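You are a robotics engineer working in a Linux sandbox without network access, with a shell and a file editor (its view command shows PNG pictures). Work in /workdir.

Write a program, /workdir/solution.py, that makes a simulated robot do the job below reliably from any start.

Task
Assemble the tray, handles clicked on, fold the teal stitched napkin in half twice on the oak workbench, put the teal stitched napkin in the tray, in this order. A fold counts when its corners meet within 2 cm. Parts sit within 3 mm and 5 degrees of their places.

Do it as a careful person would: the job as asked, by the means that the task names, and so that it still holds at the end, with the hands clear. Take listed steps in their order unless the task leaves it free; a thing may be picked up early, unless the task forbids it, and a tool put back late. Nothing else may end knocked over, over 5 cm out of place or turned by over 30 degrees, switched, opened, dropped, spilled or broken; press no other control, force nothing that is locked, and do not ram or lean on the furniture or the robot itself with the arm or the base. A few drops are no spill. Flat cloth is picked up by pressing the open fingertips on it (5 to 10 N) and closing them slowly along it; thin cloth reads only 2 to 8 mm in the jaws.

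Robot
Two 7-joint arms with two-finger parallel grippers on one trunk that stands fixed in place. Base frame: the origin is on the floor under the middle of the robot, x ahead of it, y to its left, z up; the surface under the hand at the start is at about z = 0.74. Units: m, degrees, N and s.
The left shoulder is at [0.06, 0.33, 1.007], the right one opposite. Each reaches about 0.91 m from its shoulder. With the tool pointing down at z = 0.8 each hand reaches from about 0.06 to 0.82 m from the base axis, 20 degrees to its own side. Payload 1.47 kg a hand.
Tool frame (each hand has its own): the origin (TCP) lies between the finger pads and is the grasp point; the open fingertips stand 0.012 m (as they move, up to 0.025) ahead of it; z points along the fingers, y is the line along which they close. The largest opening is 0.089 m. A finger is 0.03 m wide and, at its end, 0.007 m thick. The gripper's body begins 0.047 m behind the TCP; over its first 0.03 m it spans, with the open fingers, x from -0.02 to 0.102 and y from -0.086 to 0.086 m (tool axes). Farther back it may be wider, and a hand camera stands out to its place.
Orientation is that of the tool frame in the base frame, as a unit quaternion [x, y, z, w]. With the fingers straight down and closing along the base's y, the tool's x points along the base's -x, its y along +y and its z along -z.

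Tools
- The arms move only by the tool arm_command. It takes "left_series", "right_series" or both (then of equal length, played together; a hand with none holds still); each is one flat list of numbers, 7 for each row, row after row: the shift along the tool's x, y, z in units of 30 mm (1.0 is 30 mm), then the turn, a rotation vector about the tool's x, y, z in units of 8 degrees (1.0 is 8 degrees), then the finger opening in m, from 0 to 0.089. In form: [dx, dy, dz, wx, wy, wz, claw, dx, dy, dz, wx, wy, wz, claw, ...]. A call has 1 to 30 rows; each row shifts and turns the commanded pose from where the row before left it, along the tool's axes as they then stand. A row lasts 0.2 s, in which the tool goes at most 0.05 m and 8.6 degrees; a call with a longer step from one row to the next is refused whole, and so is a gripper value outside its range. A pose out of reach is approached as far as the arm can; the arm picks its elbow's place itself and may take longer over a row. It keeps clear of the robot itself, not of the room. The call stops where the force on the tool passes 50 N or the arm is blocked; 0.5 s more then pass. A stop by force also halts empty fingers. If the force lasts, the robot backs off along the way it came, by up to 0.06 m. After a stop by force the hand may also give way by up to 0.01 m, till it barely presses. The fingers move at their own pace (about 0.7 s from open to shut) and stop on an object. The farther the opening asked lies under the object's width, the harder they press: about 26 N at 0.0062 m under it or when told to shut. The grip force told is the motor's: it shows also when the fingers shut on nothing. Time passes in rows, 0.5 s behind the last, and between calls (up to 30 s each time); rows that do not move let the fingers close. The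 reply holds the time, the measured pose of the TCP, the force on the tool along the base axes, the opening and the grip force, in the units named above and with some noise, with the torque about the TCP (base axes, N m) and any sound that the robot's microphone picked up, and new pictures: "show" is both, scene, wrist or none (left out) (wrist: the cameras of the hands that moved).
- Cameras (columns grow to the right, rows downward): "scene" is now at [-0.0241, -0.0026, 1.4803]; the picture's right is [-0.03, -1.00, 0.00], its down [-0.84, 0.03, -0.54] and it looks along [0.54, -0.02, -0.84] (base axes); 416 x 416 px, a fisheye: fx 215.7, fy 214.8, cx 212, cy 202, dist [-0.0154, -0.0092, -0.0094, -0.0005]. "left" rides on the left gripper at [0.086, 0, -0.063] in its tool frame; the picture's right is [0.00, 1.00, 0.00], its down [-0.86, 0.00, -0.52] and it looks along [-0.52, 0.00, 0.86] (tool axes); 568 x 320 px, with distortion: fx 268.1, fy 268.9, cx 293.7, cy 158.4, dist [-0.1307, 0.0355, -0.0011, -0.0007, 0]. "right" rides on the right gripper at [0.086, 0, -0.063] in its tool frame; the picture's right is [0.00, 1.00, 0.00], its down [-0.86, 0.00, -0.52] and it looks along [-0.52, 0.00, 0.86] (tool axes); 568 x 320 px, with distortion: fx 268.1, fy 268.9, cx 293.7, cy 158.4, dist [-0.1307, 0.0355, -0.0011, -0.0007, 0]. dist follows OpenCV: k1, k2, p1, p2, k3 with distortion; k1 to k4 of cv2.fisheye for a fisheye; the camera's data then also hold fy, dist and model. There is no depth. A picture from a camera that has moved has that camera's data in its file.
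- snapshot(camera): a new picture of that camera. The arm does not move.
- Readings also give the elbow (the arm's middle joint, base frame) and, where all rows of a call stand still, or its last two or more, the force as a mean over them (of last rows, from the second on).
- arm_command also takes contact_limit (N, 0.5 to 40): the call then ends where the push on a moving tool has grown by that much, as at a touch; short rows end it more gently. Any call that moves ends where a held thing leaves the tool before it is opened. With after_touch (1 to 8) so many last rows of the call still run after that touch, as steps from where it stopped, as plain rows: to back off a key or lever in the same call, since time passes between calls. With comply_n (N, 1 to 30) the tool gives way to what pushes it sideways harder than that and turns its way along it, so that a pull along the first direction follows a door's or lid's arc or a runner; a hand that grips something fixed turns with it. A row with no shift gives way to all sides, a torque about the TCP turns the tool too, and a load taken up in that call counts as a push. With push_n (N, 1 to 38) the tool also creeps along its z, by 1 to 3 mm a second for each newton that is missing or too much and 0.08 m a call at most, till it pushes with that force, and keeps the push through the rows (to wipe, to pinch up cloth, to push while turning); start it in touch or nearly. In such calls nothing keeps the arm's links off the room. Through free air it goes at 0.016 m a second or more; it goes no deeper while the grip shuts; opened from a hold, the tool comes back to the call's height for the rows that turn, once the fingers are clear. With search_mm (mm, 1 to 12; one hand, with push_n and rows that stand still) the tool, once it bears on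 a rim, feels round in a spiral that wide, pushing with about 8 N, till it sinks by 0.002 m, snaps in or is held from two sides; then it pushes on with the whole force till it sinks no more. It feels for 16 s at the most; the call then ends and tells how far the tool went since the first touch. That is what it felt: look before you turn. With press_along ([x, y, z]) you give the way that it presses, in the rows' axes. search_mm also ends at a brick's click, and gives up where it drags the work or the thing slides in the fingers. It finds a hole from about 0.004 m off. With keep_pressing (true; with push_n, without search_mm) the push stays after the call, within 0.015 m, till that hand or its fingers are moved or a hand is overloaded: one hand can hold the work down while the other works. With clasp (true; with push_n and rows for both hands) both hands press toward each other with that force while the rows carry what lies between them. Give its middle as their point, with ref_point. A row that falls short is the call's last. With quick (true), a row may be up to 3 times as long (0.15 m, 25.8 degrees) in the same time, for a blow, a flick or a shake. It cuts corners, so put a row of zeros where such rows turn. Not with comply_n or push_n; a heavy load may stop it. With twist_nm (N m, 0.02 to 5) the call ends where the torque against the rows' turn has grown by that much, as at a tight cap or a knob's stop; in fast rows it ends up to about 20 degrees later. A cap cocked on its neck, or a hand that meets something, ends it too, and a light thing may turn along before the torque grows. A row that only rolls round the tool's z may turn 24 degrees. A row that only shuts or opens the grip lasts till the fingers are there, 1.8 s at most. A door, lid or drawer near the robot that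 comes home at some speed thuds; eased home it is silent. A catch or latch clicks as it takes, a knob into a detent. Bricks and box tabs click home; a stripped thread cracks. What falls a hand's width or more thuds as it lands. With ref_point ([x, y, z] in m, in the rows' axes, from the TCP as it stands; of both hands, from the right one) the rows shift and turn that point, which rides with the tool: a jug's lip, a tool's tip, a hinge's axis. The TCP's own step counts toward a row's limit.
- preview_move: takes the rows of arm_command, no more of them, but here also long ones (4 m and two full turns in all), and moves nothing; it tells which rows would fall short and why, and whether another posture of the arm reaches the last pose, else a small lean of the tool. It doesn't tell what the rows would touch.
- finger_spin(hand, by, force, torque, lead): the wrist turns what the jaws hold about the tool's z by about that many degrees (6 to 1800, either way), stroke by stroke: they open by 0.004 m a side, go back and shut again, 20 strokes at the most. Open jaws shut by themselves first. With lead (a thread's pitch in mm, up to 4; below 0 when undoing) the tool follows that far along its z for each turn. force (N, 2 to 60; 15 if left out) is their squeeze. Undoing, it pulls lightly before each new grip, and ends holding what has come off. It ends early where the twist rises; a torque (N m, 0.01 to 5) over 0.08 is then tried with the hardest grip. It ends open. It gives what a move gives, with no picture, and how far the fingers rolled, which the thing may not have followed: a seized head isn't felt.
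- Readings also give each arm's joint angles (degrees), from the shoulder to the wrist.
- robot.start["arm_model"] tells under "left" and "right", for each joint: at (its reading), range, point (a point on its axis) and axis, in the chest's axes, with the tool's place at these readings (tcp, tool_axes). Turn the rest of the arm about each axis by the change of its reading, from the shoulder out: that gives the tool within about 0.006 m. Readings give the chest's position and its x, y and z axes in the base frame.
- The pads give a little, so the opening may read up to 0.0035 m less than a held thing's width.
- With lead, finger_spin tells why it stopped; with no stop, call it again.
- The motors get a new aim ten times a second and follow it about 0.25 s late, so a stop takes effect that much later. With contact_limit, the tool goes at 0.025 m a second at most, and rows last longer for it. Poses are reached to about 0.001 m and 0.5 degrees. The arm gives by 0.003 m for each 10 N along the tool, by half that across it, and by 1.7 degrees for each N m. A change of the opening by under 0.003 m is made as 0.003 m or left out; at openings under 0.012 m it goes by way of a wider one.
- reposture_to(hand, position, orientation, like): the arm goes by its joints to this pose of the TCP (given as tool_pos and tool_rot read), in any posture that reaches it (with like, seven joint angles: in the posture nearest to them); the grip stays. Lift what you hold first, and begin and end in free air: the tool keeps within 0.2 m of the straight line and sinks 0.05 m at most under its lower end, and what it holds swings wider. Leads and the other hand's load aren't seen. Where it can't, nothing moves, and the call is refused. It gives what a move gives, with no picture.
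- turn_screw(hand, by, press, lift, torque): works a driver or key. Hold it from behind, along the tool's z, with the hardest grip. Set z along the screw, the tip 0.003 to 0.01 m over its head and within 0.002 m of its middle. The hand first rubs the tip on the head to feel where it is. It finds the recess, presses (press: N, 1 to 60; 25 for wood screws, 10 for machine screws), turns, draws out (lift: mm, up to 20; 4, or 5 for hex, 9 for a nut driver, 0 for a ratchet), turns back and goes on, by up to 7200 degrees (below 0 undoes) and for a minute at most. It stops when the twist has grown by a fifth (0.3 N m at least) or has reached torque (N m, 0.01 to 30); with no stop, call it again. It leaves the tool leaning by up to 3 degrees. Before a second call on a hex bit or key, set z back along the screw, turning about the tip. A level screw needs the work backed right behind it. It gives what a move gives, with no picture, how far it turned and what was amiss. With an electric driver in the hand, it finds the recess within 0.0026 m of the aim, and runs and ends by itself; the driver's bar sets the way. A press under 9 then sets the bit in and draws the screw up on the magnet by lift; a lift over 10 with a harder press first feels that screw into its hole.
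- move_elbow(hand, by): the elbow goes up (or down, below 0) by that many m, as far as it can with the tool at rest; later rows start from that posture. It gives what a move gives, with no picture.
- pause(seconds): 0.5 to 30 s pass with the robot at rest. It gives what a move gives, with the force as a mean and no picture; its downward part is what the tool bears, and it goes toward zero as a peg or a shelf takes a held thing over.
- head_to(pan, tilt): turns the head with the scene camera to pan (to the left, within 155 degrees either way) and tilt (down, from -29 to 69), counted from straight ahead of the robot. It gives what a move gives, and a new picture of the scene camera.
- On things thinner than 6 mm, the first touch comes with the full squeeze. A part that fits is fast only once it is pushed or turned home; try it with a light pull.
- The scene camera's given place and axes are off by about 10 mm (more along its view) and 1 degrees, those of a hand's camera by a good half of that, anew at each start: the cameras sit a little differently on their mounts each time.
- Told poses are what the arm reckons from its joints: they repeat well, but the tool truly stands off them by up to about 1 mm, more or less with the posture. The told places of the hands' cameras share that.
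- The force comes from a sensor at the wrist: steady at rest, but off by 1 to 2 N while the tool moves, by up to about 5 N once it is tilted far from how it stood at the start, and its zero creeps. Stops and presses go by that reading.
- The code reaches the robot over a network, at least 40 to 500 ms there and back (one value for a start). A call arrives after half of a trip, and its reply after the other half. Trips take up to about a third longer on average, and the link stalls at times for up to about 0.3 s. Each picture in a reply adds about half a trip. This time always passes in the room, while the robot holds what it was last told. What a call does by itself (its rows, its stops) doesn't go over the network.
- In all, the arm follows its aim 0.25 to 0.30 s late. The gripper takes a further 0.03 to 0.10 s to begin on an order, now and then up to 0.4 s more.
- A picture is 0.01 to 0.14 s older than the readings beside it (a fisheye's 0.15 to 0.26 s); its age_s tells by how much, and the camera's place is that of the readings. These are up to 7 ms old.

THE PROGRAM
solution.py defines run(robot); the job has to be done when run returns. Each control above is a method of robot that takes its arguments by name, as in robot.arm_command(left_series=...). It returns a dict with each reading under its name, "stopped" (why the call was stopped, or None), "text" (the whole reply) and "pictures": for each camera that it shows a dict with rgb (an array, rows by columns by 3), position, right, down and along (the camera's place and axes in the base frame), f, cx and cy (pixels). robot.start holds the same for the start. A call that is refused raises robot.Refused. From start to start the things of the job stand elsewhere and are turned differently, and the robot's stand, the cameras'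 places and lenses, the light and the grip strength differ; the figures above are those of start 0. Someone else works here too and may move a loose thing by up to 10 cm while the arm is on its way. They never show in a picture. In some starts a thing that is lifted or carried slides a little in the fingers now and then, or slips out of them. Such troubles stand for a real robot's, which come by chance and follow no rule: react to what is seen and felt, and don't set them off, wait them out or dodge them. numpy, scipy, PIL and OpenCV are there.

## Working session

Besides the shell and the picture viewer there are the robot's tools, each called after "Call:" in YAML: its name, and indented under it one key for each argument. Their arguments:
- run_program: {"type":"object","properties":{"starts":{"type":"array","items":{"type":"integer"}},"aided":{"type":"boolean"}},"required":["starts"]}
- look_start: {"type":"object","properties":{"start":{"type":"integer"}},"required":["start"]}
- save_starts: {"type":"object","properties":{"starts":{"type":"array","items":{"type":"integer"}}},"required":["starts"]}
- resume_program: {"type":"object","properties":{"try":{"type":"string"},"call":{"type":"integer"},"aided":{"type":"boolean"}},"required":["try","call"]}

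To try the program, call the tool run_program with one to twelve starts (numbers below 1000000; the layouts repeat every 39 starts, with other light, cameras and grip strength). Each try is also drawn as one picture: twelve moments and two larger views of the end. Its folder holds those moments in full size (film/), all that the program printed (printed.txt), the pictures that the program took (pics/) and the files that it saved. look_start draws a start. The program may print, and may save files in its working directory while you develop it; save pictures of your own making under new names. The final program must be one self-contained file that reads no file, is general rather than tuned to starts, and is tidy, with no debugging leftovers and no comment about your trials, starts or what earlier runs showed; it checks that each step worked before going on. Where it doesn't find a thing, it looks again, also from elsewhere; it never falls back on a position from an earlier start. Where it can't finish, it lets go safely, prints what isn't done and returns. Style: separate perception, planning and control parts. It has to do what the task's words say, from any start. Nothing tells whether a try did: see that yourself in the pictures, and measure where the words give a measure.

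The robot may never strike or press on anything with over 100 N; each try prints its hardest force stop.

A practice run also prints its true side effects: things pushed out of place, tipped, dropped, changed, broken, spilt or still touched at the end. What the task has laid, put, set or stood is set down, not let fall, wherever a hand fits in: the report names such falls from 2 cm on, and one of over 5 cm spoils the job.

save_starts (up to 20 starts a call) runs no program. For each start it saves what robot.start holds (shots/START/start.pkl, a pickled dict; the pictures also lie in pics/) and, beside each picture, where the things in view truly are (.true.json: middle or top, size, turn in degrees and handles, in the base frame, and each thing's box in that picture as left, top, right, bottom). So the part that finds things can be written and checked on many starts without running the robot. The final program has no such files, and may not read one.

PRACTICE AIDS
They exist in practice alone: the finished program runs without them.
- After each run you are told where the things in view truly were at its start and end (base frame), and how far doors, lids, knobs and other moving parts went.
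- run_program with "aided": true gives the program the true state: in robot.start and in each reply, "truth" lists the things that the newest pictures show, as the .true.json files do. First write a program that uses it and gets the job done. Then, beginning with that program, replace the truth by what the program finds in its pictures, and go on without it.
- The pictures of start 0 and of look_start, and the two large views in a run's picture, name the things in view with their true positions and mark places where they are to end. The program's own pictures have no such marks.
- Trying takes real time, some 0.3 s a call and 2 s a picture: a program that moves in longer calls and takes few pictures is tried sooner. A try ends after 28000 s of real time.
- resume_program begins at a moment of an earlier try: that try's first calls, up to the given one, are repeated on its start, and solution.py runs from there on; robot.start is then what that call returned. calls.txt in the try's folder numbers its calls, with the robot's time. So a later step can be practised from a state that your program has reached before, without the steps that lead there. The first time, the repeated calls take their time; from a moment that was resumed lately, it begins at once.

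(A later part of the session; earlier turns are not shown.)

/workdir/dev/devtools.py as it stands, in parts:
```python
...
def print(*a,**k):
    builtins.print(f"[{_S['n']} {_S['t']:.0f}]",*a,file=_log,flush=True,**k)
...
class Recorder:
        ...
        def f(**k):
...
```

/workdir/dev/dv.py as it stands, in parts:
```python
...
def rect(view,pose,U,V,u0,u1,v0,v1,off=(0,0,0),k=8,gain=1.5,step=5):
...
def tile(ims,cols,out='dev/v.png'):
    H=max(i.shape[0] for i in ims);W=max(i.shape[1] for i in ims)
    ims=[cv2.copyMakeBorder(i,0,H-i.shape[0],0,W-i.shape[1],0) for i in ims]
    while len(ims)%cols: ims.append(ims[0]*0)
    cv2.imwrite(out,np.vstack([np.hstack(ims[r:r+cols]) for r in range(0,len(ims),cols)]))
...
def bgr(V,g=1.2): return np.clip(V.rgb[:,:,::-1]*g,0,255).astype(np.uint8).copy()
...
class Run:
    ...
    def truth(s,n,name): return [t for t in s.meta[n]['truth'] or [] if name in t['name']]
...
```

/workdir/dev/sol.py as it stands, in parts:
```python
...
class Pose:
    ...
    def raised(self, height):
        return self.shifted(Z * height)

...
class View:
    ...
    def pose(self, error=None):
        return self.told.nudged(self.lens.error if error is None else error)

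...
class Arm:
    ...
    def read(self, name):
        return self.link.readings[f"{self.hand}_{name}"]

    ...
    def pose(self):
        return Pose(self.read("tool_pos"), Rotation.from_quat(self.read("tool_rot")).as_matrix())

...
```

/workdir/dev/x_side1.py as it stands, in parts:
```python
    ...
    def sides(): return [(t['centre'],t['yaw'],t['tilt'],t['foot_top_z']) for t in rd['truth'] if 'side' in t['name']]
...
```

```bash
cd /workdir; cat dev/devtools.py dev/dv.py dev/t_m.py dev/build.sh dev/lg.sh; head -30 runs/034_start2/calls.txt | cut -c1-200; ls runs/034_start2/pics | wc -l; grep -c . runs/034_start2/meta.jsonl
```

```text
# ---- development only ----
import builtins, pickle, time, os, json, traceback, functools
_log=open('log.txt','w'); _S={'n':0,'t':0.0,'truth':[],'meta':{}}
def print(*a,**k):
    builtins.print(f"[{_S['n']} {_S['t']:.0f}]",*a,file=_log,flush=True,**k)
def truth(name): return [t for t in _S['truth'] if name in t['name']]
def mm(v): return np.round(np.asarray(v)*1000,1).tolist()
def fp(p): return None if p is None else f"{mm(p.p)} yaw {p.yaw:.1f} tilt {p.tilt:.1f}"
def variant():
    import fcntl
    with open('/workdir/dev/queue.txt','r+') as f:
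        fcntl.flock(f,fcntl.LOCK_EX); ls=f.read().split('\n'); f.seek(0); f.truncate(); f.write('\n'.join(ls[1:]))
    print('VARIANT',ls[0]); return eval('dict('+ls[0]+')')
_known=('stopped','text','clock','pictures','truth','chest position','chest axes','head pan, tilt','arm_model')
class Recorder:
    def __init__(s,robot):
        s.r=robot; s.Refused=robot.Refused; s.start=dict(robot.start)
        if 'arm_model' not in s.start: s.start['arm_model']=pickle.load(open('/workdir/shots/0/start.pkl','rb'))['arm_model']
        _S['truth']=s.start.get('truth',[]); s.meta=open('meta.jsonl','w')
    def __getattr__(s,name):
        def f(**k):
            _S['n']+=1
            try: r=getattr(s.r,name)(**k)
            except s.Refused as e: print('REFUSED',name,e); raise
            _S['t']=r.get('clock',_S['t'])
            if r.get('pictures'): _S['truth']=r.get('truth',[])
            odd={q:v for q,v in r.items() if q not in _known and not q.startswith(('left_','right_')) and 'joints allow' not in q and q!='taken'}
            opts={q:v for q,v in k.items() if not q.endswith('series') and q not in('press_along','like','orientation')}
            hands=[h for h in('left','right') if h+'_series' in k or k.get('hand')==h]
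            if name!='snapshot': print('  .',name[:5],opts or '',*[f"{h[0]}{mm(r[h+'_tool_pos'])} F{r[h+'_force']} w{r[h+'_grip_width']*1000:.1f} J{np.round(r[h+'_joint angles']).astype(int).tolist()}".replace(', ',',') for h in hands],(r['stopped'] or '')[:90])
            if odd: print('ODD',odd)
            s.meta.write(json.dumps(dict(n=_S['n'],name=name,t=_S['t'],w={h:r.get(h+'_grip_width') for h in('left','right')},truth=r.get('truth') if r.get('pictures') else None))+'\n'); s.meta.flush()
            return r
        return f
def trace(owner,name,after=None,before=None):
    g=globals(); fn=g[name] if owner is None else getattr(owner,name)
    @functools.wraps(fn)
    def w(*a,**k):
        if before: print('>',name,before(*a,**k))
        t=time.process_time(); r=fn(*a,**k)
        if after:
            try: print('<',name,after(r,*a,**k),f'({time.process_time()-t:.1f}s)')
            except Exception: print('trace error',traceback.format_exc()[-300:])
        return r
    if owner is None: g[name]=w
    else: setattr(owner,name,w)
def near_truth(name,p):
    ts=truth(name)
    if not ts: return 'no truth'
    t=min(ts,key=lambda t:length(np.array(t['centre'])-p)); return f"err {mm(p-np.array(t['centre']))} true yaw {t['yaw']} tilt {t['tilt']}"
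def keep_state(place,tag):
    pickle.dump(dict(kit=place.kit and (place.kit.pose.p,place.kit.pose.R,[(q.kind,q.pose.p,q.pose.R,q.fitted) for q in place.kit.parts]),lens={a:(l.error,l.bench_colour) for a,l in(('left',place.left.lens),('right',place.right.lens),('scene',place.head_lens))}),open(f'state_{tag}.pkl','wb'))
trace(None,'calibrate',lambda r,v,kit,d:f"{mm(v[0].lens.error[:3])} {np.degrees(v[0].lens.error[3:]).round(2)} share {r[1]:.2f} {near_truth('napkin tray',r[0](Z*0.010))} yaw {r[0].yaw:.2f}")
trace(None,'fit_tray',lambda r,v,kit,*a,**k:f"share {r[1]:.2f} d {mm(r[0].p-kit.pose.p)} {r[0].yaw:.2f} {near_truth('napkin tray',r[0](Z*0.010))}")
trace(None,'fit_standing_side',lambda r,v,side,*a,**k:f"share {r[1]:.2f} {fp(r[0])} {near_truth(side.kind.split()[0],r[0](Z*(0.017 if 'plain' in side.kind else 0.021)))}")
trace(None,'find_handle',lambda r,*a,**k:r and f"{fp(r)} {near_truth('handle',r(Z*0.018))}")
trace(None,'fit_handle',lambda r,*a,**k:f"cost {r[1]:.0f} share {r[2]:.2f} {fp(r[0])} {near_truth('handle',r[0](Z*0.018))}")
trace(None,'plan_fitting',lambda r,reach,part,*a:r and f"{part.kind} tip {mm(r[0].tool(Z*0.0245))} lean {angle_between(r[0].tool.R[:,2],-Z):.0f} tilt {r[1].tilt:.0f} spare {reach.spare(r[1]@r[0].tool)*1000:.0f} roll {reach.roll(part.pose@r[0].tool):.0f} {reach.roll(r[1]@r[0].tool):.0f} goal {mm((r[1]@r[0].tool).p)}")
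trace(None,'plan_loose_grasp',lambda r,reach,part,*a:f"{r[1]} w {mm(r[0].width)} op {mm(r[0].opening)} tip {mm(r[0].tool(Z*fingertip_depth(r[0].width)))} z {r[0].tool.R[:,2].round(2)} roll {reach.roll(part.pose@r[0].tool):.0f}")
trace(None,'plan_spot',lambda r,*a:mm(r))
trace(TrayBuilder,'is_home',lambda r,s,p:f"{r} {p.kind} {fp((s.kit.pose@p.place).inv()@p.pose)}")
trace(TrayBuilder,'push_home',lambda r,s,h,f:f"{r} off {mm(s.arm.pose.p-h.p)}",lambda s,h,f:mm(s.arm.pose.p-h.p))
trace(TrayBuilder,'survey',lambda r,s:keep_state(s.place,'survey'))
trace(TrayBuilder,'fit_sides',lambda r,s:keep_state(s.place,'sides'))
trace(TrayBuilder,'fit_handles',lambda r,s:keep_state(s.place,'handles'))
_run=run
def run(robot):
    try: (globals().get('experiment') or _run)(Recorder(robot))
    except Exception: print('CRASH',traceback.format_exc())
    print('END')
import sys,pickle,time,json,glob,os; sys.path.insert(0,'/workdir/dev')
from sol import *
np.set_printoptions(linewidth=200,suppress=True,precision=2)
def rect(view,pose,U,V,u0,u1,v0,v1,off=(0,0,0),k=8,gain=1.5,step=5):
    u=np.arange(u0,u1,1/k);v=np.arange(v1,v0,-1/k)
    P=(np.array(off)+u[None,:,None]*np.array(U)+v[:,None,None]*np.array(V))*MM
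    m=view.project(pose(P)).astype(np.float32)
    im=np.clip(cv2.remap(view.rgb[:,:,::-1].copy(),m[...,0],m[...,1],cv2.INTER_CUBIC)*gain,0,255).astype(np.uint8)
    for a in range(-300,300,step):
        x=int(round((a-u0)*k));y=int(round((v1-a)*k))
        if 0<=x<im.shape[1]: im[::8,x]=(0,255,0); cv2.putText(im,str(a),(x+1,10),0,0.35,(0,255,255),1)
        if 0<=y<im.shape[0]: im[y,::8]=(0,255,0); cv2.putText(im,str(a),(1,y-1),0,0.35,(0,255,255),1)
    return im
def tile(ims,cols,out='dev/v.png'):
    H=max(i.shape[0] for i in ims);W=max(i.shape[1] for i in ims)
    ims=[cv2.copyMakeBorder(i,0,H-i.shape[0],0,W-i.shape[1],0) for i in ims]
    while len(ims)%cols: ims.append(ims[0]*0)
    cv2.imwrite(out,np.vstack([np.hstack(ims[r:r+cols]) for r in range(0,len(ims),cols)]))
def ld(f): return pickle.load(open(f,'rb'))
def things(s,name=None):
    out=[]
    for cam in('scene','right','left'):
        for t in json.load(open(f'/workdir/shots/{s}/pics/000_{cam}.true.json'))['things']:
            t.pop('box',None)
            if t not in out: out.append(t)
    return [t for t in out if name is None or t['name']==name]
def bgr(V,g=1.2): return np.clip(V.rgb[:,:,::-1]*g,0,255).astype(np.uint8).copy()
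def clearance(P,boxes,e=0.1): return min(b.distance(P).min() for b in boxes)
class Run:
    def __init__(s,name,tag='survey'):
        s.d=f'/workdir/runs/{name}'; s.meta={m['n']:m for m in map(json.loads,open(s.d+'/meta.jsonl'))}
        s.lens={c:Lens() for c in('left','right','scene')}; s.kit=None
        if tag and os.path.exists(f'{s.d}/state_{tag}.pkl'):
            st=ld(f'{s.d}/state_{tag}.pkl')
            for c,(e,b) in st['lens'].items(): s.lens[c].error=e; s.lens[c].bench_colour=b
            s.kit=Kit(Pose(*st['kit'][:2])); s.parts=st['kit'][2]
        s.pics=sorted((int(os.path.basename(f)[:-4].split('_')[0]),os.path.basename(f)[:-4].split('_')[1]) for f in glob.glob(s.d+'/pics/*.png'))
    def view(s,n,cam=None):
        cam=cam or [c for k,c in s.pics if k==n][0]; f=f'{s.d}/pics/{n:03d}_{cam}'
        p=json.load(open(f+'.json')); p['rgb']=cv2.imread(f+'.png')[:,:,::-1].copy()
        return View(p,s.lens[cam],None if cam=='scene' else (s.meta[n]['w'][cam] if n else 0.0887))
    def truth(s,n,name): return [t for t in s.meta[n]['truth'] or [] if name in t['name']]
def zoom(V,centre,half=60,k=4,g=1.3):
    c=np.round(V.project(centre)).astype(int) if len(centre)==3 else np.array(centre); o=c-half
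    im=cv2.warpAffine(bgr(V,g),np.float32([[k,0,-o[0]*k+(k-1)/2],[0,k,-o[1]*k+(k-1)/2]]),(2*half*k,2*half*k),flags=cv2.INTER_CUBIC)
    def draw(P,col=(0,255,0),line=False):
        q=np.round(((V.project(P)-o)*k+(k-1)/2)*8).astype(np.int32)
        if line: cv2.polylines(im,[q],False,col,1,cv2.LINE_AA,3)
        else:
            for a in q: cv2.circle(im,tuple(a.tolist()),8,col,-1,cv2.LINE_AA,3)
    return im,draw
def draw_handle(draw,H,col=(0,255,0)):
    draw(H(BAIL_LINE),col,True)
    for i,j in itertools.combinations(range(8),2):
        if bin(i^j).count('1')==1: draw(H(CLIP_CORNERS[[i,j]]),col,True)
from dv import *
r=Run('034_start2'); ims=[]
H=Pose([0.730,-0.445,0.750],turn(Z,35)@turn(X,97)); H=H@Pose([0,0,-0.018])
for n in(22,24):
    V=r.view(n); im,d=zoom(V,H(Z*0.018),50,4); draw_handle(d,H); ims.append(im)
    P=BrassPatch(V,H(Z*0.018),r.kit.uprights()); ims.append(cv2.cvtColor(cv2.resize((P.map*255).astype(np.uint8),(400,400)),cv2.COLOR_GRAY2BGR))
ims+=[cv2.resize(bgr(r.view(n)),(400,225)) for n in(22,24,41,83)]
tile(ims,4)
#!/bin/bash
# usage: build.sh            final build
#        build.sh dev [x.py] build with logging (and an experiment)
cd /workdir
if [ -z "$1" ]; then cat src/*.py > solution.py; else shift; cat src/*.py dev/devtools.py "$@" > solution.py; fi
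cat src/*.py > dev/sol.py
python3 -m py_compile solution.py
#!/bin/bash
# lg.sh run [from] [to] [width]
grep -v -E "joints allow a turn about the tool's z of\": \[[-0-9., ]*\]\}$|'taken': ''\}$" /workdir/runs/$1/log.txt | awk -v a=${2:-0} -v b=${3:-99999} '{n=substr($1,2)+0; if(substr($1,1,1)!="["||(n>=a&&n<=b)) print}' | sed 's/, /,/g; s/   \. arm_c / ./' | cut -c1-${4:-170}
1 3.0 s reposture_to
2 6.9 s reposture_to
3 7.7 s arm_command
4 8.8 s head_to
5 9.9 s pause
6 10.0 s snapshot
7 14.9 s arm_command
8 14.9 s snapshot
9 18.4 s arm_command
10 18.5 s snapshot
11 22.5 s arm_command
12 22.6 s snapshot
13 27.0 s arm_command
14 31.1 s arm_command
15 31.1 s snapshot
16 34.4 s arm_command
17 34.5 s snapshot
18 38.3 s arm_command
19 40.8 s arm_command
20 40.9 s snapshot
21 43.9 s arm_command
22 44.0 s snapshot
23 46.9 s arm_command
24 46.9 s snapshot
25 58.0 s arm_command
26 58.1 s snapshot
27 60.8 s arm_command
28 60.9 s snapshot
29 72.7 s arm_command
30 76.3 s reposture_to
138
305
```

```bash
cd /workdir; python3 - <<'E'
import re
s=open('dev/dv.py').read()
s=s.replace("""        s.pics=sorted((int(os.path.basename(f)[:-4].split('_')[0]),os.path.basename(f)[:-4].split('_')[1]) for f in glob.glob(s.d+'/pics/*.png'))
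    def view(s,n,cam=None):
        cam=cam or [c for k,c in s.pics if k==n][0]; f=f'{s.d}/pics/{n:03d}_{cam}'
""","""        files=sorted((int(os.path.basename(f)[:-4].split('_')[0]),os.path.basename(f)[:-4].split('_')[1]) for f in glob.glob(s.d+'/pics/*.png'))
        files=[f for f in files if f[0]>0]
        calls=[n for n,m in sorted(s.meta.items()) if m['name'] in('snapshot','head_to')]
        s.files=dict(zip(calls,files[len(files)-len(calls):] if len(files)>len(calls) else files)); s.pics=[(n,f[1]) for n,f in s.files.items()]
    def view(s,n,cam=None):
        k,cam=s.files[n] if n else (0,cam); f=f'{s.d}/pics/{k:03d}_{cam}'
""")
open('dev/dv.py','w').write(s)
E
cd dev; python3 -c "
from dv import *
r=Run('034_start2'); print(len(r.files), list(r.files.items())[:14]); print(r.truth(22,'handle'))
" && cd .. && rm -f dev/v.png && PYTHONPATH=dev python3 dev/t_m.py; ls dev/v.png; dev/lg.sh 034_start2 19 34
```

```text
66 [(4, (5, 'scene')), (6, (7, 'scene')), (8, (9, 'right')), (10, (12, 'right')), (12, (14, 'right')), (15, (18, 'left')), (17, (21, 'left')), (20, (25, 'right')), (22, (27, 'right')), (24, (30, 'right')), (26, (33, 'right')), (28, (35, 'right')), (32, (41, 'right')), (34, (43, 'right'))]
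[{'name': 'brass handle', 'centre': [0.73, -0.445, 0.75], 'size': [0.044, 0.01, 0.036], 'yaw': 35.0, 'tilt': 97, 'foot_top_z': [0.744, 0.757]}, {'name': 'brass handle', 'centre': [0.558, -0.462, 0.75], 'size': [0.044, 0.01, 0.036], 'yaw': 84.0, 'tilt': 97, 'foot_top_z': [0.744, 0.757]}]
[19 41] . r[586.9,-325.0,1004.7] F[0.0,-0.1,0.6] w88.8 J[-40,-8,40,127,8,35,-5] 
[21 44] . r[690.3,-400.9,822.5] F[-1.0,0.3,0.1] w88.8 J[-24,38,29,98,-59,48,44] 
[23 47] . r[653.7,-454.7,819.7] F[0.5,-1.0,1.2] w88.8 J[-68,45,47,121,-50,-4,29] 
[24 47] < fit_handle cost 718 share 0.89 [724.3,-436.8,758.7] yaw 33.4 tilt 176.3 err [-6.2,9.3,-9.3] true yaw 35.0 tilt 97 (1.9s)
[24 47] < fit_handle cost 831 share 0.87 [711.8,-444.0,748.0] yaw 2.5 tilt 93.9 err [-2.8,10.2,-3.3] true yaw 35.0 tilt 97 (2.1s)
[24 47] < fit_handle cost 722 share 0.87 [721.9,-437.0,740.0] yaw 33.4 tilt 17.3 err [-3.2,10.4,7.1] true yaw 35.0 tilt 97 (2.0s)
[24 47] < fit_handle cost 891 share 0.85 [737.8,-427.6,745.9] yaw 82.4 tilt 90.4 err [-7.8,8.5,-4.2] true yaw 35.0 tilt 97 (2.1s)
[24 47] < find_handle [724.3,-436.8,758.7] yaw 33.4 tilt 176.3 err [-6.2,9.3,-9.3] true yaw 35.0 tilt 97 (8.6s)
[25 58] . r[516.7,-420.6,823.0] F[-1.1,0.5,0.2] w88.8 J[-32,10,28,136,-56,35,54] 
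[27 61] . r[477.4,-468.1,805.8] F[0.3,-0.7,0.8] w88.8 J[-102,41,64,135,-151,-2,122] 
[28 61] < fit_handle cost 729 share 0.86 [547.8,-460.3,757.2] yaw -94.7 tilt 177.4 err [-9.4,1.8,-10.8] true yaw 84.0 tilt 97 (2.5s)
[28 61] < fit_handle cost 1123 share 0.76 [550.7,-447.0,758.7] yaw -93.8 tilt 127.3 err [-8.8,0.8,-2.2] true yaw 84.0 tilt 97 (2.4s)
[28 61] < fit_handle cost 1036 share 0.81 [551.7,-444.2,746.2] yaw -51.9 tilt 88.7 err [-9.5,0.1,-3.4] true yaw 84.0 tilt 97 (2.5s)
[28 61] < fit_handle cost 733 share 0.86 [547.7,-459.9,757.0] yaw 85.0 tilt 175.1 err [-9.5,0.8,-10.9] true yaw 84.0 tilt 97 (2.5s)
[28 61] < find_handle [547.8,-460.3,757.2] yaw -94.7 tilt 177.4 err [-9.4,1.8,-10.8] true yaw 84.0 tilt 97 (10.5s)
[28 61] < survey None (22.5s)
[29 73] . r[476.8,-467.8,939.5] F[0.4,-0.5,1.0] w88.8 J[-124,16,88,130,-141,-26,131] 
[30 76]   . repos {'hand': 'right','position': [0.4768,-0.4678,0.94]} r[476.4,-467.9,940.5] F[-0.3,0.3,0.2] w88.8 J[-25,-4,6,126,0,58,0] 
[31 78] . r[597.4,-286.1,895.4] F[-0.8,0.2,0.4] w88.8 J[-9,9,18,125,-36,33,34] 
[33 80] . r[597.2,-344.7,894.9] F[0.4,-0.5,0.4] w88.8 J[-24,8,20,127,26,28,-23] 
[34 80] < fit_standing_side share 0.91 [637.4,-315.5,745.3] yaw -0.1 tilt 0.2 err [-0.6,0.5,-0.7] true yaw 0.0 tilt 0 (0.1s)
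[34 80] < is_home False plain side [-190.8,83.5,-2.8] yaw -90.0 tilt 0.2 (0.0s)
[34 80] < plan_fitting plain side tip [0.0,0.0,12.2] lean 0 tilt 0 spare 32 roll -2 73 goal [721.4,-124.9,784.8] (0.2s)Traceback (most recent call last):
  File "/workdir/dev/t_m.py", line 1, in <module>
    from dv import *
  File "/workdir/dev/dv.py", line 2, in <module>
    from sol import *
  File "/workdir/dev/sol.py", line 8, in <module>
    import cv2
ModuleNotFoundError: No module named 'cv2'
ls: cannot access 'dev/v.png': No such file or directory
```

```bash
cd /workdir; sed -i 's/for n in(22,24,41,83)/for n in(22,24,26,28)/' dev/t_m.py; python3 dev/t_m.py && ls dev/v.png
```

```text
dev/v.png
```

View /workdir/dev/v.png

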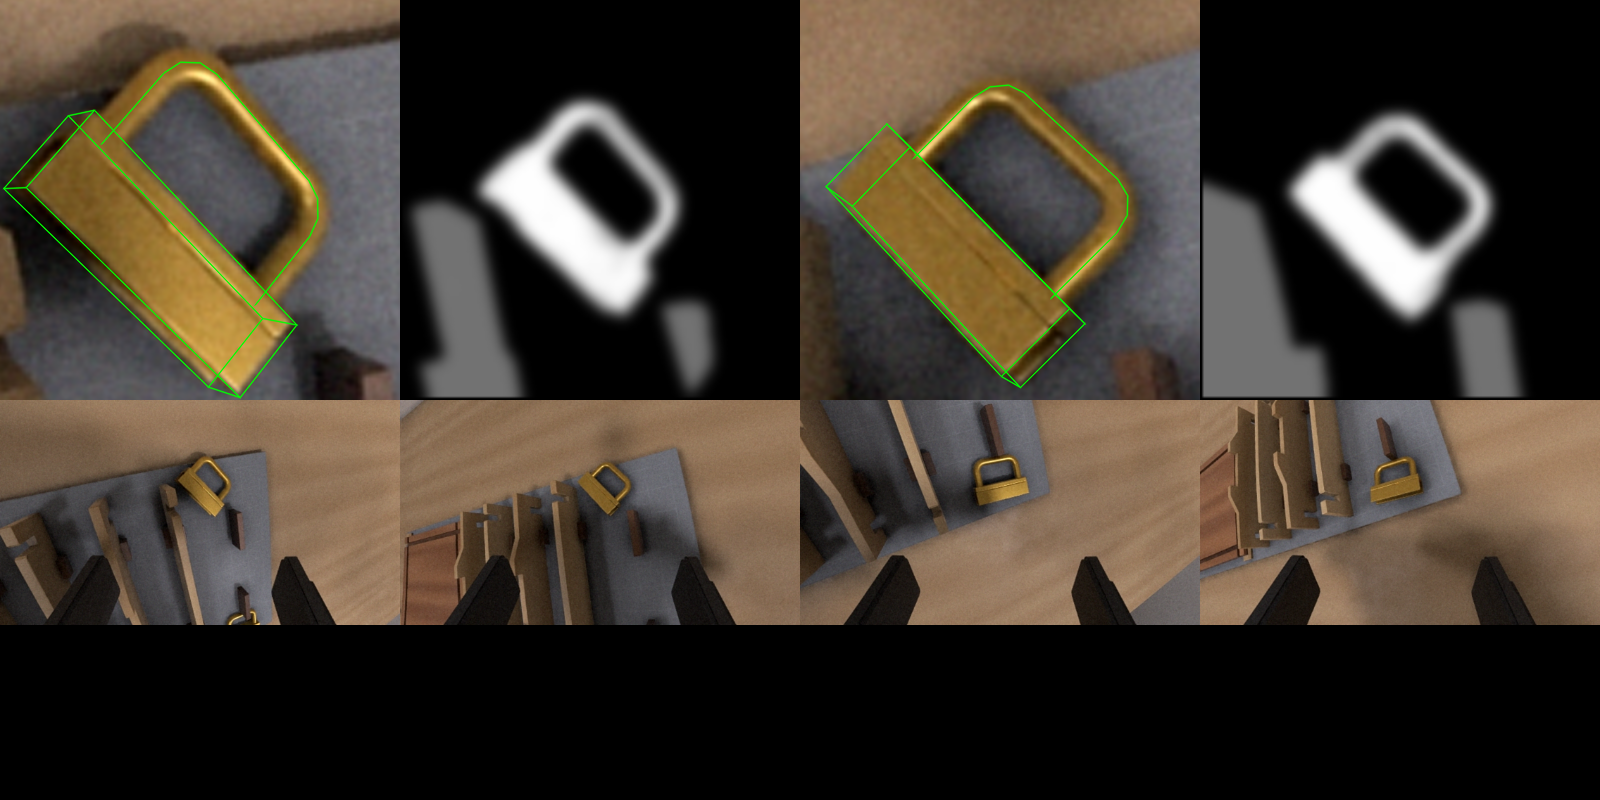

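```bash
cd /workdir; for s in 2 26 1; do echo "== $s"; grep -E "Trying|push_home|fit_tray|is_home|Stopped|plan_fitting|calibrate|plan_loose|plan_spot|CRASH|REFUSED" runs/034_start$s/log.txt | sed 's/, /,/g' | cut -c1-135 | head -48; done
```

```text
== 2
[12 22] < calibrate [7.5,0.2,10.0] [-0.07 -0.25  0.12] share 0.99 err [0.4,0.3,-1.9] true yaw -90.0 tilt 0 yaw -0.13 (0.8s)
[18 38] < calibrate [0.9,2.4,2.2] [-0.69  0.19 -0.16] share 1.00 err [-0.1,1.3,-1.7] true yaw -90.0 tilt 0 yaw -0.11 (0.5s)
[34 80] < is_home False plain side [-190.8,83.5,-2.8] yaw -90.0 tilt 0.2 (0.0s)
[34 80] < plan_fitting plain side tip [0.0,0.0,12.2] lean 0 tilt 0 spare 32 roll -2 73 goal [721.4,-124.9,784.8] (0.2s)
[41 92] < fit_tray share 0.90 d [0.6,-0.1,-0.1] -0.24 err [1.0,0.2,-2.0] true yaw -90.0 tilt 0 (0.0s)
[44 96] > push_home [0.1,0.8,6.5]
[48 117] < push_home True off [-2.3,-3.7,-0.5] (0.0s)
[54 123] < is_home False plain side [-3.4,1.3,0.0] yaw -0.5 tilt 0.5 (0.0s)
[54 123] < plan_fitting plain side tip [0.0,0.0,12.2] lean 0 tilt 0 spare 31 roll 72 73 goal [722.0,-125.1,784.7] (0.3s)
[61 133] < fit_tray share 1.00 d [-0.8,0.7,-0.1] -0.52 err [1.2,-0.0,-2.1] true yaw -90.0 tilt 0 (0.1s)
[64 136] > push_home [-0.1,-0.0,6.9]
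[68 155] < push_home True off [-2.2,0.5,-1.1] (0.0s)
[74 161] < is_home True plain side [0.5,1.6,-0.0] yaw -0.0 tilt 0.3 (0.0s)
[78 168] < is_home False plain side [283.3,83.7,-2.8] yaw 90.5 tilt 0.3 (0.0s)
[78 168] < plan_fitting plain side tip [0.0,0.0,12.2] lean 0 tilt 0 spare 187 roll 8 67 goal [555.3,-123.3,784.6] (0.2s)
[83 177] < fit_tray share 1.00 d [-2.4,-1.0,0.2] -0.35 err [-0.2,-0.1,-1.9] true yaw -90.0 tilt 0 (0.1s)
[84 178] > push_home [-0.0,0.1,6.6]
[86 181] < push_home True off [0.4,0.2,-0.2] (0.0s)
[92 188] < is_home True plain side [-1.4,0.5,0.3] yaw -180.0 tilt 0.1 (0.0s)
[96 194] < is_home False notched side [-2.2,227.2,-2.5] yaw -179.8 tilt 0.1 (0.0s)
[96 194] < plan_fitting notched side tip [0.0,0.0,12.2] lean 0 tilt 0 spare 80 roll -6 -27 goal [636.3,-42.1,784.8] (0.0s)
[103 204] < fit_tray share 0.93 d [0.2,1.1,0.1] -0.39 err [0.0,0.0,-1.8] true yaw -90.0 tilt 0 (0.0s)
[106 208] > push_home [-0.3,-0.4,36.7]
[110 221] < push_home True off [-2.9,-2.6,1.2] (0.0s)
[116 228] < is_home False notched side [1.7,1.5,0.9] yaw -179.6 tilt 0.5 (0.0s)
[116 228] < plan_fitting notched side tip [0.0,0.0,12.2] lean 0 tilt 0 spare 79 roll -26 -27 goal [636.6,-41.0,784.8] (0.0s)
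[123 237] < fit_tray share 0.92 d [-2.7,-1.1,0.2] 0.02 err [-0.6,-0.1,-1.6] true yaw -90.0 tilt 0 (0.1s)
[126 241] > push_home [-0.3,-0.2,37.3]
[135 311] < push_home False off [-11.1,-35.0,12.6] (0.1s)
[140 317] Trying again: a notched side did not go home.
[144 320] < is_home False notched side [2.8,-1.7,17.6] yaw -179.0 tilt 8.1 (0.0s)
[144 320] < plan_fitting notched side tip [0.0,0.0,12.2] lean 0 tilt 0 spare 83 roll -24 -27 goal [633.3,-42.1,785.0] (0.0s)
[151 330] < fit_tray share 0.29 d [2.9,-1.1,0.0] 0.04 err [12.2,28.8,-1.6] true yaw -89.0 tilt 0 (0.0s)
[154 334] > push_home [0.2,0.3,36.9]
[162 381] < push_home True off [9.7,-1.2,0.1] (0.1s)
[168 387] < is_home False notched side [-12.6,0.1,-1.4] yaw 172.8 tilt 3.9 (0.0s)
[168 387] < plan_fitting notched side tip [0.0,0.0,12.2] lean 0 tilt 0 spare 83 roll -34 -27 goal [633.3,-42.1,785.0] (0.1s)
[171 391] Trying again: stopped in row 3 (right hand): the force on the tool passed its limit at 55 N (the readings are from after the 
[175 394] < is_home False notched side [-13.4,-5.4,-3.3] yaw 171.5 tilt 3.6 (0.0s)
[175 394] < plan_fitting notched side tip [0.0,0.0,12.2] lean 0 tilt 0 spare 83 roll -36 -27 goal [633.3,-42.1,785.0] (0.1s)
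[182 404] < fit_tray share 0.05 d [-1.8,2.3,-0.3] 0.27 err [7.6,35.2,-1.9] true yaw -89.0 tilt 0 (0.0s)
[184 406] > push_home [0.4,-0.2,36.8]
[188 425] < push_home True off [-4.7,6.0,-5.2] (0.0s)
[194 431] < is_home False notched side [1.0,-7.0,-6.2] yaw 177.5 tilt 2.0 (0.0s)
[194 431] < plan_fitting notched side tip [0.0,0.0,12.2] lean 0 tilt 0 spare 83 roll -30 -27 goal [633.3,-42.1,785.0] (0.1s)
[200 439] < fit_tray share 0.19 d [-2.1,1.8,-0.1] 0.85 err [7.2,34.7,-1.8] true yaw -89.0 tilt 0 (0.0s)
[203 443] > push_home [0.1,-0.9,37.3]
[205 448] < push_home True off [0.6,1.6,-2.6] (0.0s)
== 26
[12 27] < calibrate [6.0,2.4,9.6] [ 0.   -0.07 -0.71] share 0.98 err [0.2,-0.1,-1.6] true yaw -90.0 tilt 0 yaw -0.55 (0.8s)
[18 44] < calibrate [0.7,-4.6,-2.8] [-0.1   0.54  0.43] share 1.00 err [-0.1,0.5,-1.5] true yaw -90.0 tilt 0 yaw -0.53 (0.5s)
[32 84] < is_home False plain side [-190.7,80.7,-3.4] yaw -90.0 tilt 0.2 (0.0s)
[32 84] < plan_fitting plain side tip [-0.1,0.0,23.3] lean 48 tilt 3 spare 5 roll -22 78 goal [768.9,5.8,788.0] (0.1s)
[39 100] < fit_tray share 1.00 d [0.1,1.3,0.1] -0.67 err [0.3,1.2,-1.6] true yaw -90.0 tilt 0 (0.0s)
[42 105] > push_home [-0.2,0.2,7.7]
[44 124] Trying again: the arm fell short of a pose.
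[51 138] < is_home False plain side [-0.5,-2.0,-0.9] yaw 0.0 tilt 2.9 (0.0s)
[51 138] < plan_fitting plain side tip [-20.1,0.0,21.8] lean 40 tilt 3 spare 7 roll 77 77 goal [768.7,-10.6,788.9] (0.0s)
[58 149] < fit_tray share 0.92 d [0.9,-0.5,0.1] -0.71 err [1.1,0.7,-1.5] true yaw -90.0 tilt 0 (0.0s)
[61 154] > push_home [0.0,-0.0,7.0]
[63 174] Trying again: the arm fell short of a pose.
[71 188] < is_home False plain side [1.0,-2.0,-1.0] yaw -0.1 tilt 2.4 (0.0s)
[71 188] < plan_fitting plain side tip [-40.1,0.0,23.3] lean 48 tilt 0 spare 3 roll 81 80 goal [771.4,-33.7,788.1] (0.0s)
[78 199] < fit_tray share 0.97 d [-0.0,-0.5,-0.5] -0.66 err [0.1,0.2,-2.1] true yaw -90.0 tilt 0 (0.1s)
[81 204] > push_home [-0.2,0.8,6.8]
[83 208] < push_home True off [0.6,0.3,0.2] (0.0s)
[89 216] < is_home True plain side [1.1,-0.6,-0.2] yaw -0.0 tilt 0.2 (0.0s)
[93 224] < is_home False plain side [283.3,85.3,-3.5] yaw 90.2 tilt 0.1 (0.0s)
[93 224] < plan_fitting plain side tip [0.0,0.0,12.2] lean 0 tilt 0 spare 72 roll -7 56 goal [606.1,26.2,784.6] (0.2s)
[99 237] < fit_tray share 1.00 d [0.0,-1.5,0.8] -0.51 err [0.2,-1.3,-1.2] true yaw -90.0 tilt 0 (0.0s)
[102 242] > push_home [-0.4,-0.1,6.9]
[104 246] < push_home True off [0.0,0.0,-0.6] (0.0s)
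[110 254] < is_home True plain side [-0.7,-0.0,-1.2] yaw 179.7 tilt 0.2 (0.0s)
[114 262] < is_home False notched side [-0.2,226.8,-4.1] yaw 180.0 tilt 0.1 (0.0s)
[114 262] < plan_fitting notched side tip [-0.0,0.0,16.3] lean 16 tilt 0 spare 16 roll -21 -39 goal [683.1,106.8,788.6] (0.0s)
[121 275] < fit_tray share 0.92 d [-0.9,1.0,-0.2] -0.66 err [-0.7,-0.3,-1.4] true yaw -90.0 tilt 0 (0.0s)
[124 280] > push_home [0.1,-0.0,37.0]
[128 300] < push_home True off [0.6,-9.4,-1.3] (0.0s)
[134 307] < is_home False notched side [-1.4,8.8,0.0] yaw 179.8 tilt 0.5 (0.0s)
[134 307] < plan_fitting notched side tip [-0.0,0.0,16.3] lean 16 tilt 0 spare 16 roll -39 -39 goal [682.4,107.8,788.4] (0.0s)
[141 319] < fit_tray share 0.51 d [0.1,1.6,-0.1] -1.08 err [-0.7,10.4,-1.5] true yaw -91.0 tilt 0 (0.0s)
[144 324] > push_home [-0.4,0.4,36.9]
[153 393] < push_home False off [8.4,-15.7,1.6] (0.1s)
[158 401] Trying again: a notched side did not go home.
[162 406] < is_home False notched side [-0.6,9.8,7.3] yaw 179.7 tilt 2.0 (0.0s)
[162 406] < plan_fitting notched side tip [-0.1,0.0,18.3] lean 24 tilt 0 spare 39 roll -42 -41 goal [679.9,109.5,789.1] (0.0s)
[169 417] < fit_tray share 0.04 d [1.1,-1.7,-0.0] -2.02 err [0.4,13.6,-1.6] true yaw -90.0 tilt 0 (0.0s)
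[172 422] > push_home [0.2,-0.1,37.5]
[176 434] < push_home True off [-0.5,4.2,-1.7] (0.0s)
[182 442] < is_home False notched side [1.1,-4.8,-0.8] yaw 179.5 tilt 0.3 (0.0s)
[182 442] < plan_fitting notched side tip [-0.1,0.0,18.3] lean 24 tilt 0 spare 39 roll -42 -41 goal [679.9,109.5,789.1] (0.0s)
[189 453] < fit_tray share 0.05 d [-0.1,-0.5,0.0] -3.07 err [-0.8,14.9,-1.5] true yaw -90.0 tilt 0 (0.0s)
[191 457] > push_home [-0.4,-0.0,37.2]
[195 468] < push_home True off [1.2,3.5,-0.9] (0.0s)
[201 476] < is_home False notched side [-1.4,-4.8,-0.4] yaw 179.7 tilt 0.5 (0.0s)
[201 476] < plan_fitting notched side tip [-0.1,0.0,18.3] lean 24 tilt 0 spare 39 roll -42 -41 goal [679.9,109.5,789.1] (0.0s)
[208 487] < fit_tray share 0.07 d [-2.4,2.4,0.0] -4.99 err [-3.0,17.8,-1.5] true yaw -91.0 tilt 0 (0.0s)
== 1
[12 24] < calibrate [2.4,-0.3,-3.5] [-0.07 -0.21 -0.04] share 0.96 err [0.7,1.2,-0.5] true yaw -90.0 tilt 0 yaw -0.27 (0.8s)
[18 41] < calibrate [-1.3,1.3,-10.1] [ 0.37 -0.29  0.24] share 0.97 err [0.5,1.0,-0.6] true yaw -90.0 tilt 0 yaw -0.28 (0.5s)
[32 73] < plan_loose_grasp False w 10.0 op 30.0 tip [-0.0,0.0,6.4] z [0.01 0.   1.  ] roll 34 (0.6s)
[32 73] < plan_spot [410.0,-60.0,739.5] (0.0s)
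[39 95] Trying again: the fingers missed a handle.
[43 101] < plan_loose_grasp False w 10.0 op 30.0 tip [-0.0,0.0,6.4] z [0.02 0.   1.  ] roll 35 (0.5s)
[43 101] < plan_spot [410.0,-60.0,739.5] (0.0s)
[52 124] Trying again: the fingers missed a handle.
[56 130] < plan_loose_grasp False w 10.0 op 30.0 tip [-0.0,0.0,6.4] z [0.01 0.   1.  ] roll -143 (0.6s)
[56 130] < plan_spot [410.0,-60.0,739.5] (0.0s)
[63 152] Trying again: the fingers missed a handle.
[77 192] < plan_loose_grasp True w 44.0 op 64.0 tip [0.0,-0.3,12.3] z [ 0.   -0.96  0.29] roll -60 (0.4s)
[77 192] < plan_spot [410.0,-60.0,739.5] (0.0s)
[103 250] < is_home False plain side [-191.1,82.1,-4.9] yaw -90.0 tilt 0.2 (0.0s)
[103 250] < plan_fitting plain side tip [0.0,0.0,12.2] lean 0 tilt 0 spare 40 roll -13 63 goal [671.7,-24.2,786.2] (0.2s)
[109 261] < fit_tray share 0.79 d [0.5,0.8,-0.7] -0.26 err [1.2,1.9,-1.1] true yaw -90.0 tilt 0 (0.0s)
[112 265] > push_home [0.1,0.5,6.5]
[114 268] < push_home True off [0.3,1.0,-0.2] (0.0s)
[120 275] < is_home True plain side [2.0,-0.8,-0.4] yaw 0.1 tilt 0.2 (0.0s)
[124 282] < is_home False plain side [283.5,83.8,-4.6] yaw 90.0 tilt 0.1 (0.0s)
[124 282] < plan_fitting plain side tip [0.0,0.0,12.2] lean 0 tilt 0 spare 182 roll -3 55 goal [506.2,-22.7,785.5] (0.2s)
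[131 294] < fit_tray share 0.95 d [-0.2,-0.4,0.7] -0.24 err [0.0,1.6,-0.4] true yaw -90.0 tilt 0 (0.0s)
[134 298] > push_home [-0.4,0.2,6.6]
[136 302] < push_home True off [-0.1,0.1,-1.0] (0.0s)
[142 309] < is_home True plain side [-0.2,0.3,-0.8] yaw 179.8 tilt 0.3 (0.0s)
[146 316] < is_home False notched side [-0.8,228.3,-5.2] yaw 179.9 tilt 0.2 (0.0s)
[146 316] < plan_fitting notched side tip [0.0,0.0,12.2] lean 0 tilt 0 spare 67 roll -17 -37 goal [589.4,59.6,786.2] (0.0s)
[153 327] < fit_tray share 0.83 d [0.6,0.5,-0.1] -0.27 err [0.6,2.1,-0.5] true yaw -90.0 tilt 0 (0.1s)
[156 331] > push_home [0.2,-0.2,37.0]
[160 355] < push_home True off [-6.1,-9.2,-2.2] (0.0s)
[166 362] < is_home False notched side [6.4,7.2,-0.6] yaw -179.8 tilt 0.3 (0.0s)
[166 362] < plan_fitting notched side tip [0.0,0.0,12.2] lean 0 tilt 0 spare 66 roll -36 -37 goal [590.0,60.1,786.1] (0.1s)
[173 372] < fit_tray share 0.72 d [-3.6,-5.4,0.5] -0.24 err [2.1,2.7,0.0] true yaw -90.0 tilt 0 (0.1s)
[176 376] > push_home [-0.4,-0.4,37.2]
[184 430] < push_home True off [-2.4,3.4,1.2] (0.1s)
[190 437] < is_home False notched side [1.6,-4.4,2.8] yaw 177.3 tilt 0.2 (0.0s)
[190 437] < plan_fitting notched side tip [0.0,0.0,12.2] lean 0 tilt 0 spare 72 roll -40 -36 goal [586.4,54.7,786.7] (0.1s)
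[197 447] < fit_tray share 0.79 d [-1.2,0.5,-0.5] 0.14 err [0.8,1.2,-0.5] true yaw -90.0 tilt 0 (0.0s)
[200 451] > push_home [0.5,0.4,37.0]
[209 521] < push_home False off [-0.9,5.4,3.9] (0.1s)
[214 527] Trying again: a notched side did not go home.
[218 532] < is_home False notched side [1.1,-5.3,18.8] yaw 176.7 tilt 9.2 (0.0s)
[218 532] < plan_fitting notched side tip [0.0,0.0,12.2] lean 0 tilt 0 spare 73 roll -37 -36 goal [584.6,55.2,786.2] (0.1s)
[225 542] < fit_tray share 0.54 d [-2.3,-5.5,-0.2] 0.50 err [0.5,1.7,-0.7] true yaw -89.0 tilt 0 (0.0s)
[227 545] > push_home [-0.2,0.3,37.2]
[236 611] < push_home False off [-10.7,17.1,9.7] (0.1s)
[241 620] Trying again: a notched side did not go home.
[245 624] < is_home False notched side [-7.4,-11.9,19.9] yaw 176.4 tilt 7.8 (0.0s)
```

```bash
cd /workdir; dev/lg.sh 034_start2 103 111 230; dev/lg.sh 034_start26 121 129 230;  dev/lg.sh 034_start1 153 161 230; dev/lg.sh 034_start2 41 49 230
```

```text
[103 204] < fit_tray share 0.93 d [0.2,1.1,0.1] -0.39 err [0.0,0.0,-1.8] true yaw -90.0 tilt 0 (0.0s)
[104 206] . r[637.2,-40.8,821.9] F[0.1,0.2,-0.3] w6.1 J[18,44,12,79,-9,58,32] 
[105 207] . r[636.3,-40.8,821.9] F[0.1,0.1,-0.1] w6.1 J[18,44,12,79,-9,58,32] 
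[106 208] . r[636.3,-41.4,821.5] F[-0.2,0.0,-0.3] w6.1 J[19,43,11,80,-10,58,32] 
[106 208] > push_home [-0.3,-0.4,36.7]
[107 212] .{'contact_limit': 5} r[636.6,-41.3,786.5] F[0.0,0.0,0.6] w6.1 J[19,46,11,80,-10,54,32] stopped in row 14 (right hand): the force on the tool changed by as much as was asked; the
[107 212] ODD {"right joints allow a turn about the tool's z of": [170.0,-230.0],'stopped in row 14 (right hand)': "the force on the tool changed by as much as was asked; the commanded pose now lies on the row's line,as far along 
[108 219] .{'push_n': 10,'search_mm': 4} r[632.6,-43.9,786.2] F[-0.2,0.1,0.6] w6.1 J[18,45,11,84,-10,51,32] stopped in row 4 (right hand): it sank and bears again,or is held from two sides; the com
[108 219] ODD {"right joints allow a turn about the tool's z of": [170.0,-230.0],'the right tool went since the first touch': [-0.0042,-0.0029,-0.0003],'stopped in row 4 (right hand)': 'it sank and bears again,or is held from two 
[109 220] .{'contact_limit': 5} r[633.2,-43.8,786.0] F[0.0,0.1,0.8] w6.1 J[18,45,11,84,-10,51,32] stopped in row 2 (right hand): the force on the tool changed by as much as was asked; the 
[109 220] ODD {"right joints allow a turn about the tool's z of": [170.0,-230.0],'stopped in row 2 (right hand)': "the force on the tool changed by as much as was asked; the commanded pose now lies on the row's line,as far along a
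[110 221] .{'push_n': 10} r[633.7,-43.6,786.0] F[-2.2,-0.9,9.8] w6.1 J[18,45,11,83,-10,51,32] 
[110 221] < push_home True off [-2.9,-2.6,1.2] (0.0s)
[111 223] . r[633.7,-43.6,786.0] F[0.0,0.1,0.2] w26.0 J[18,45,11,83,-10,52,32] 
[121 275] < fit_tray share 0.92 d [-0.9,1.0,-0.2] -0.66 err [-0.7,-0.3,-1.4] true yaw -90.0 tilt 0 (0.0s)
[122 277] . r[682.4,107.4,825.6] F[-0.9,0.1,-0.2] w6.0 J[40,63,-6,47,-5,57,41] 
[123 278] . r[682.4,108.0,825.4] F[-1.0,-0.1,-0.4] w6.0 J[41,63,-6,48,-5,57,42] 
[124 280] . r[682.5,107.8,825.4] F[-0.9,0.2,-0.4] w6.0 J[40,63,-6,48,-5,57,41] 
[124 280] > push_home [0.1,-0.0,37.0]
[125 284] .{'contact_limit': 5} r[682.5,107.8,790.4] F[-1.1,-0.9,-0.5] w6.0 J[40,65,-6,49,-5,53,41] stopped in row 14 (right hand): the force on the tool changed by as much as was asked; the
[125 284] ODD {"right joints allow a turn about the tool's z of": [140.0,-230.0],'stopped in row 14 (right hand)': "the force on the tool changed by as much as was asked; the commanded pose now lies on the row's line,as far along 
[126 297] .{'push_n': 10,'search_mm': 4} r[682.3,98.4,787.2] F[-5.6,2.0,9.9] w6.4 J[40,63,-6,54,-6,50,41] 
[126 297] ODD {"right joints allow a turn about the tool's z of": [150.0,-230.0],'the right tool went since the first touch': [-0.0007,-0.0092,-0.0006]}
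[127 298] .{'contact_limit': 5} r[682.6,98.4,787.2] F[-4.6,1.4,11.7] w6.4 J[40,63,-6,54,-6,50,41] 
[128 300] .{'push_n': 10} r[683.0,98.4,787.1] F[-3.3,2.3,9.6] w6.4 J[40,63,-6,54,-6,50,41] 
[128 300] < push_home True off [0.6,-9.4,-1.3] (0.0s)
[129 302] . r[682.9,98.6,787.1] F[-1.5,0.4,-0.1] w26.0 J[40,63,-6,54,-6,50,41] 
[153 327] < fit_tray share 0.83 d [0.6,0.5,-0.1] -0.27 err [0.6,2.1,-0.5] true yaw -90.0 tilt 0 (0.1s)
[154 329] . r[590.4,60.1,823.3] F[0.0,-0.2,0.3] w6.1 J[40,46,-6,74,5,60,34] 
[155 330] . r[589.2,60.0,823.1] F[0.0,-0.1,0.4] w6.1 J[40,46,-6,73,5,61,34] 
[156 331] . r[590.2,59.9,823.1] F[0.0,-0.1,0.6] w6.1 J[40,46,-6,74,5,60,34] 
[156 331] > push_home [0.2,-0.2,37.0]
[157 335] .{'contact_limit': 5} r[590.7,59.8,788.8] F[0.0,-0.1,0.8] w6.1 J[40,49,-6,75,5,56,34] stopped in row 14 (right hand): the force on the tool changed by as much as was asked; the
[157 335] ODD {"right joints allow a turn about the tool's z of": [160.0,-230.0],'stopped in row 14 (right hand)': "the force on the tool changed by as much as was asked; the commanded pose now lies on the row's line,as far along 
[158 352] .{'push_n': 10,'search_mm': 4} r[584.1,50.7,783.9] F[4.6,-2.2,9.9] w6.1 J[40,47,-5,80,5,54,33] 
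[158 352] ODD {"right joints allow a turn about the tool's z of": [160.0,-230.0],'the right tool went since the first touch': [-0.0069,-0.0092,-0.0048]}
[159 353] .{'contact_limit': 5} r[584.0,50.8,783.8] F[3.5,-3.1,11.7] w6.1 J[40,47,-5,80,5,54,33] 
[160 355] .{'push_n': 10} r[583.9,50.9,783.9] F[5.5,-1.9,8.7] w6.1 J[40,47,-5,80,5,53,33] 
[160 355] < push_home True off [-6.1,-9.2,-2.2] (0.0s)
[161 356] . r[583.9,50.9,783.8] F[0.0,0.2,0.8] w26.1 J[40,47,-5,80,5,54,33] 
[41 92] < fit_tray share 0.90 d [0.6,-0.1,-0.1] -0.24 err [1.0,0.2,-2.0] true yaw -90.0 tilt 0 (0.0s)
[42 94] . r[722.0,-125.0,791.5] F[-0.2,0.1,-0.2] w6.1 J[5,60,24,57,-22,67,-64] 
[43 95] . r[721.7,-125.5,792.1] F[-0.1,0.3,-0.1] w6.1 J[5,60,24,58,-22,66,-63] 
[44 96] . r[722.1,-124.3,791.2] F[-0.2,0.1,-0.3] w6.1 J[5,60,24,58,-22,66,-63] 
[44 96] > push_home [0.1,0.8,6.5]
[45 97] .{'contact_limit': 5} r[722.2,-124.4,789.3] F[-0.1,0.1,0.2] w6.1 J[5,60,24,58,-22,66,-63] stopped in row 3 (right hand): the force on the tool changed by as much as was asked; the 
[45 97] ODD {"right joints allow a turn about the tool's z of": [260.0,-120.0],'stopped in row 3 (right hand)': "the force on the tool changed by as much as was asked; the commanded pose now lies on the row's line,as far along as 
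[46 114] .{'push_n': 10,'search_mm': 4} r[719.6,-128.3,784.3] F[2.6,1.7,4.3] w6.1 J[4,59,23,61,-22,64,-63] 
[46 114] ODD {"right joints allow a turn about the tool's z of": [260.0,-120.0],'the right tool went since the first touch': [-0.003,-0.0041,-0.0049]}
[47 116] .{'contact_limit': 5} r[719.4,-128.5,784.3] F[3.0,1.2,-0.1] w6.1 J[4,58,23,62,-22,63,-63] stopped in row 2 (right hand): the force on the tool changed by as much as was asked; the 
[47 116] ODD {"right joints allow a turn about the tool's z of": [260.0,-120.0],'stopped in row 2 (right hand)': "the force on the tool changed by as much as was asked; the commanded pose now lies on the row's line,as far along as
[48 117] .{'push_n': 10} r[719.7,-128.8,784.2] F[-0.9,-0.5,10.9] w6.1 J[4,59,23,61,-21,64,-63] 
[48 117] < push_home True off [-2.3,-3.7,-0.5] (0.0s)
[49 119] . r[720.1,-129.2,784.4] F[-0.3,0.2,0.3] w26.0 J[4,59,23,61,-21,64,-63] 
```

```bash
cd /workdir; cat > dev/t_m.py <<'E'
from dv import *
r=Run('034_start2'); ims=[]
K=r.kit
for n in (26,28,22,24):
    V=r.view(n)
    for s in (K.sides[1],K.sides[3]):
        x=-83 if n in(26,28) else 83
        ims.append(rect(V,s.pose.raised(0.0015),(1,0,0),(0,0,1),x-20,x+20,-2,44,off=(0,-3,0),k=8,gain=2))
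tile(ims,4)
E
python3 dev/t_m.py && echo ok
```

```text
ok
```

View /workdir/dev/v.png

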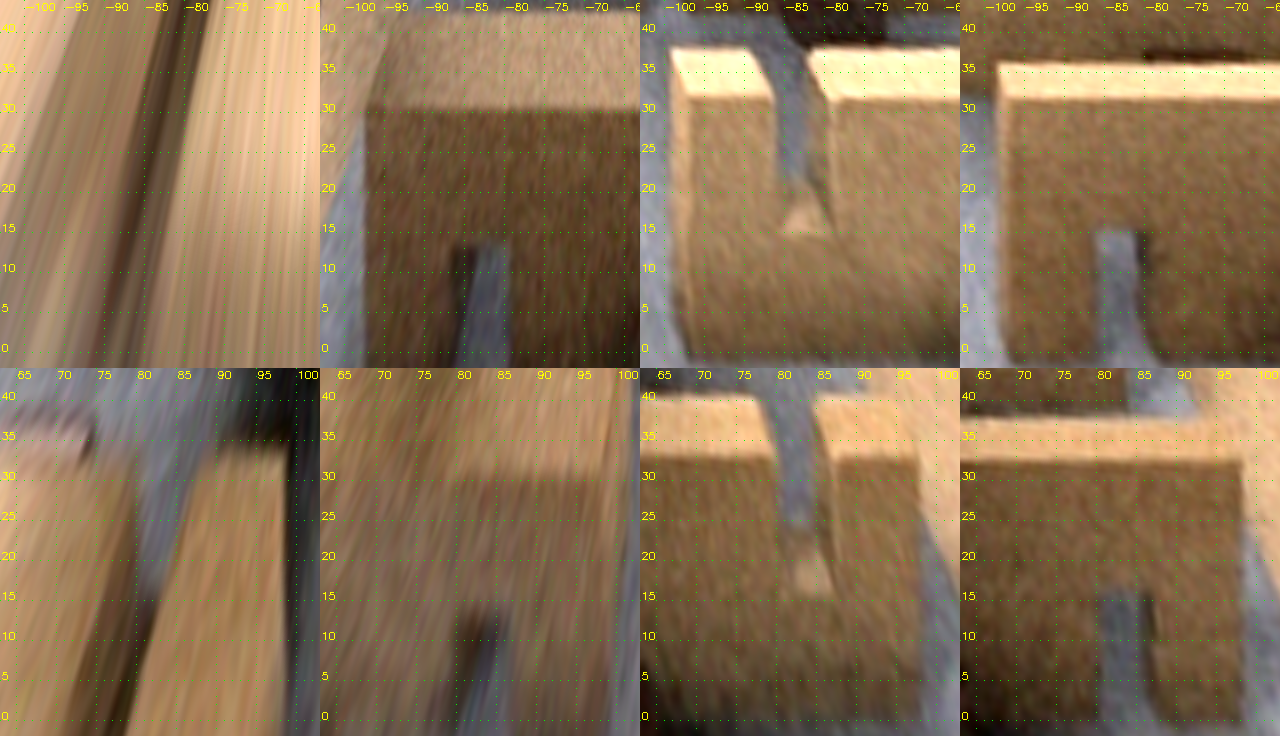

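```bash
cd /workdir; cat > dev/t_m.py <<'E'
from dv import *
r=Run('034_start2'); ims=[bgr(r.view(n)) for n in (41,83,103,8,10,12)]
r=Run('034_start26'); ims+=[bgr(r.view(n)) for n in (39,78,121)]
tile(ims,3)
E
python3 dev/t_m.py && echo ok
```

```text
ok
```

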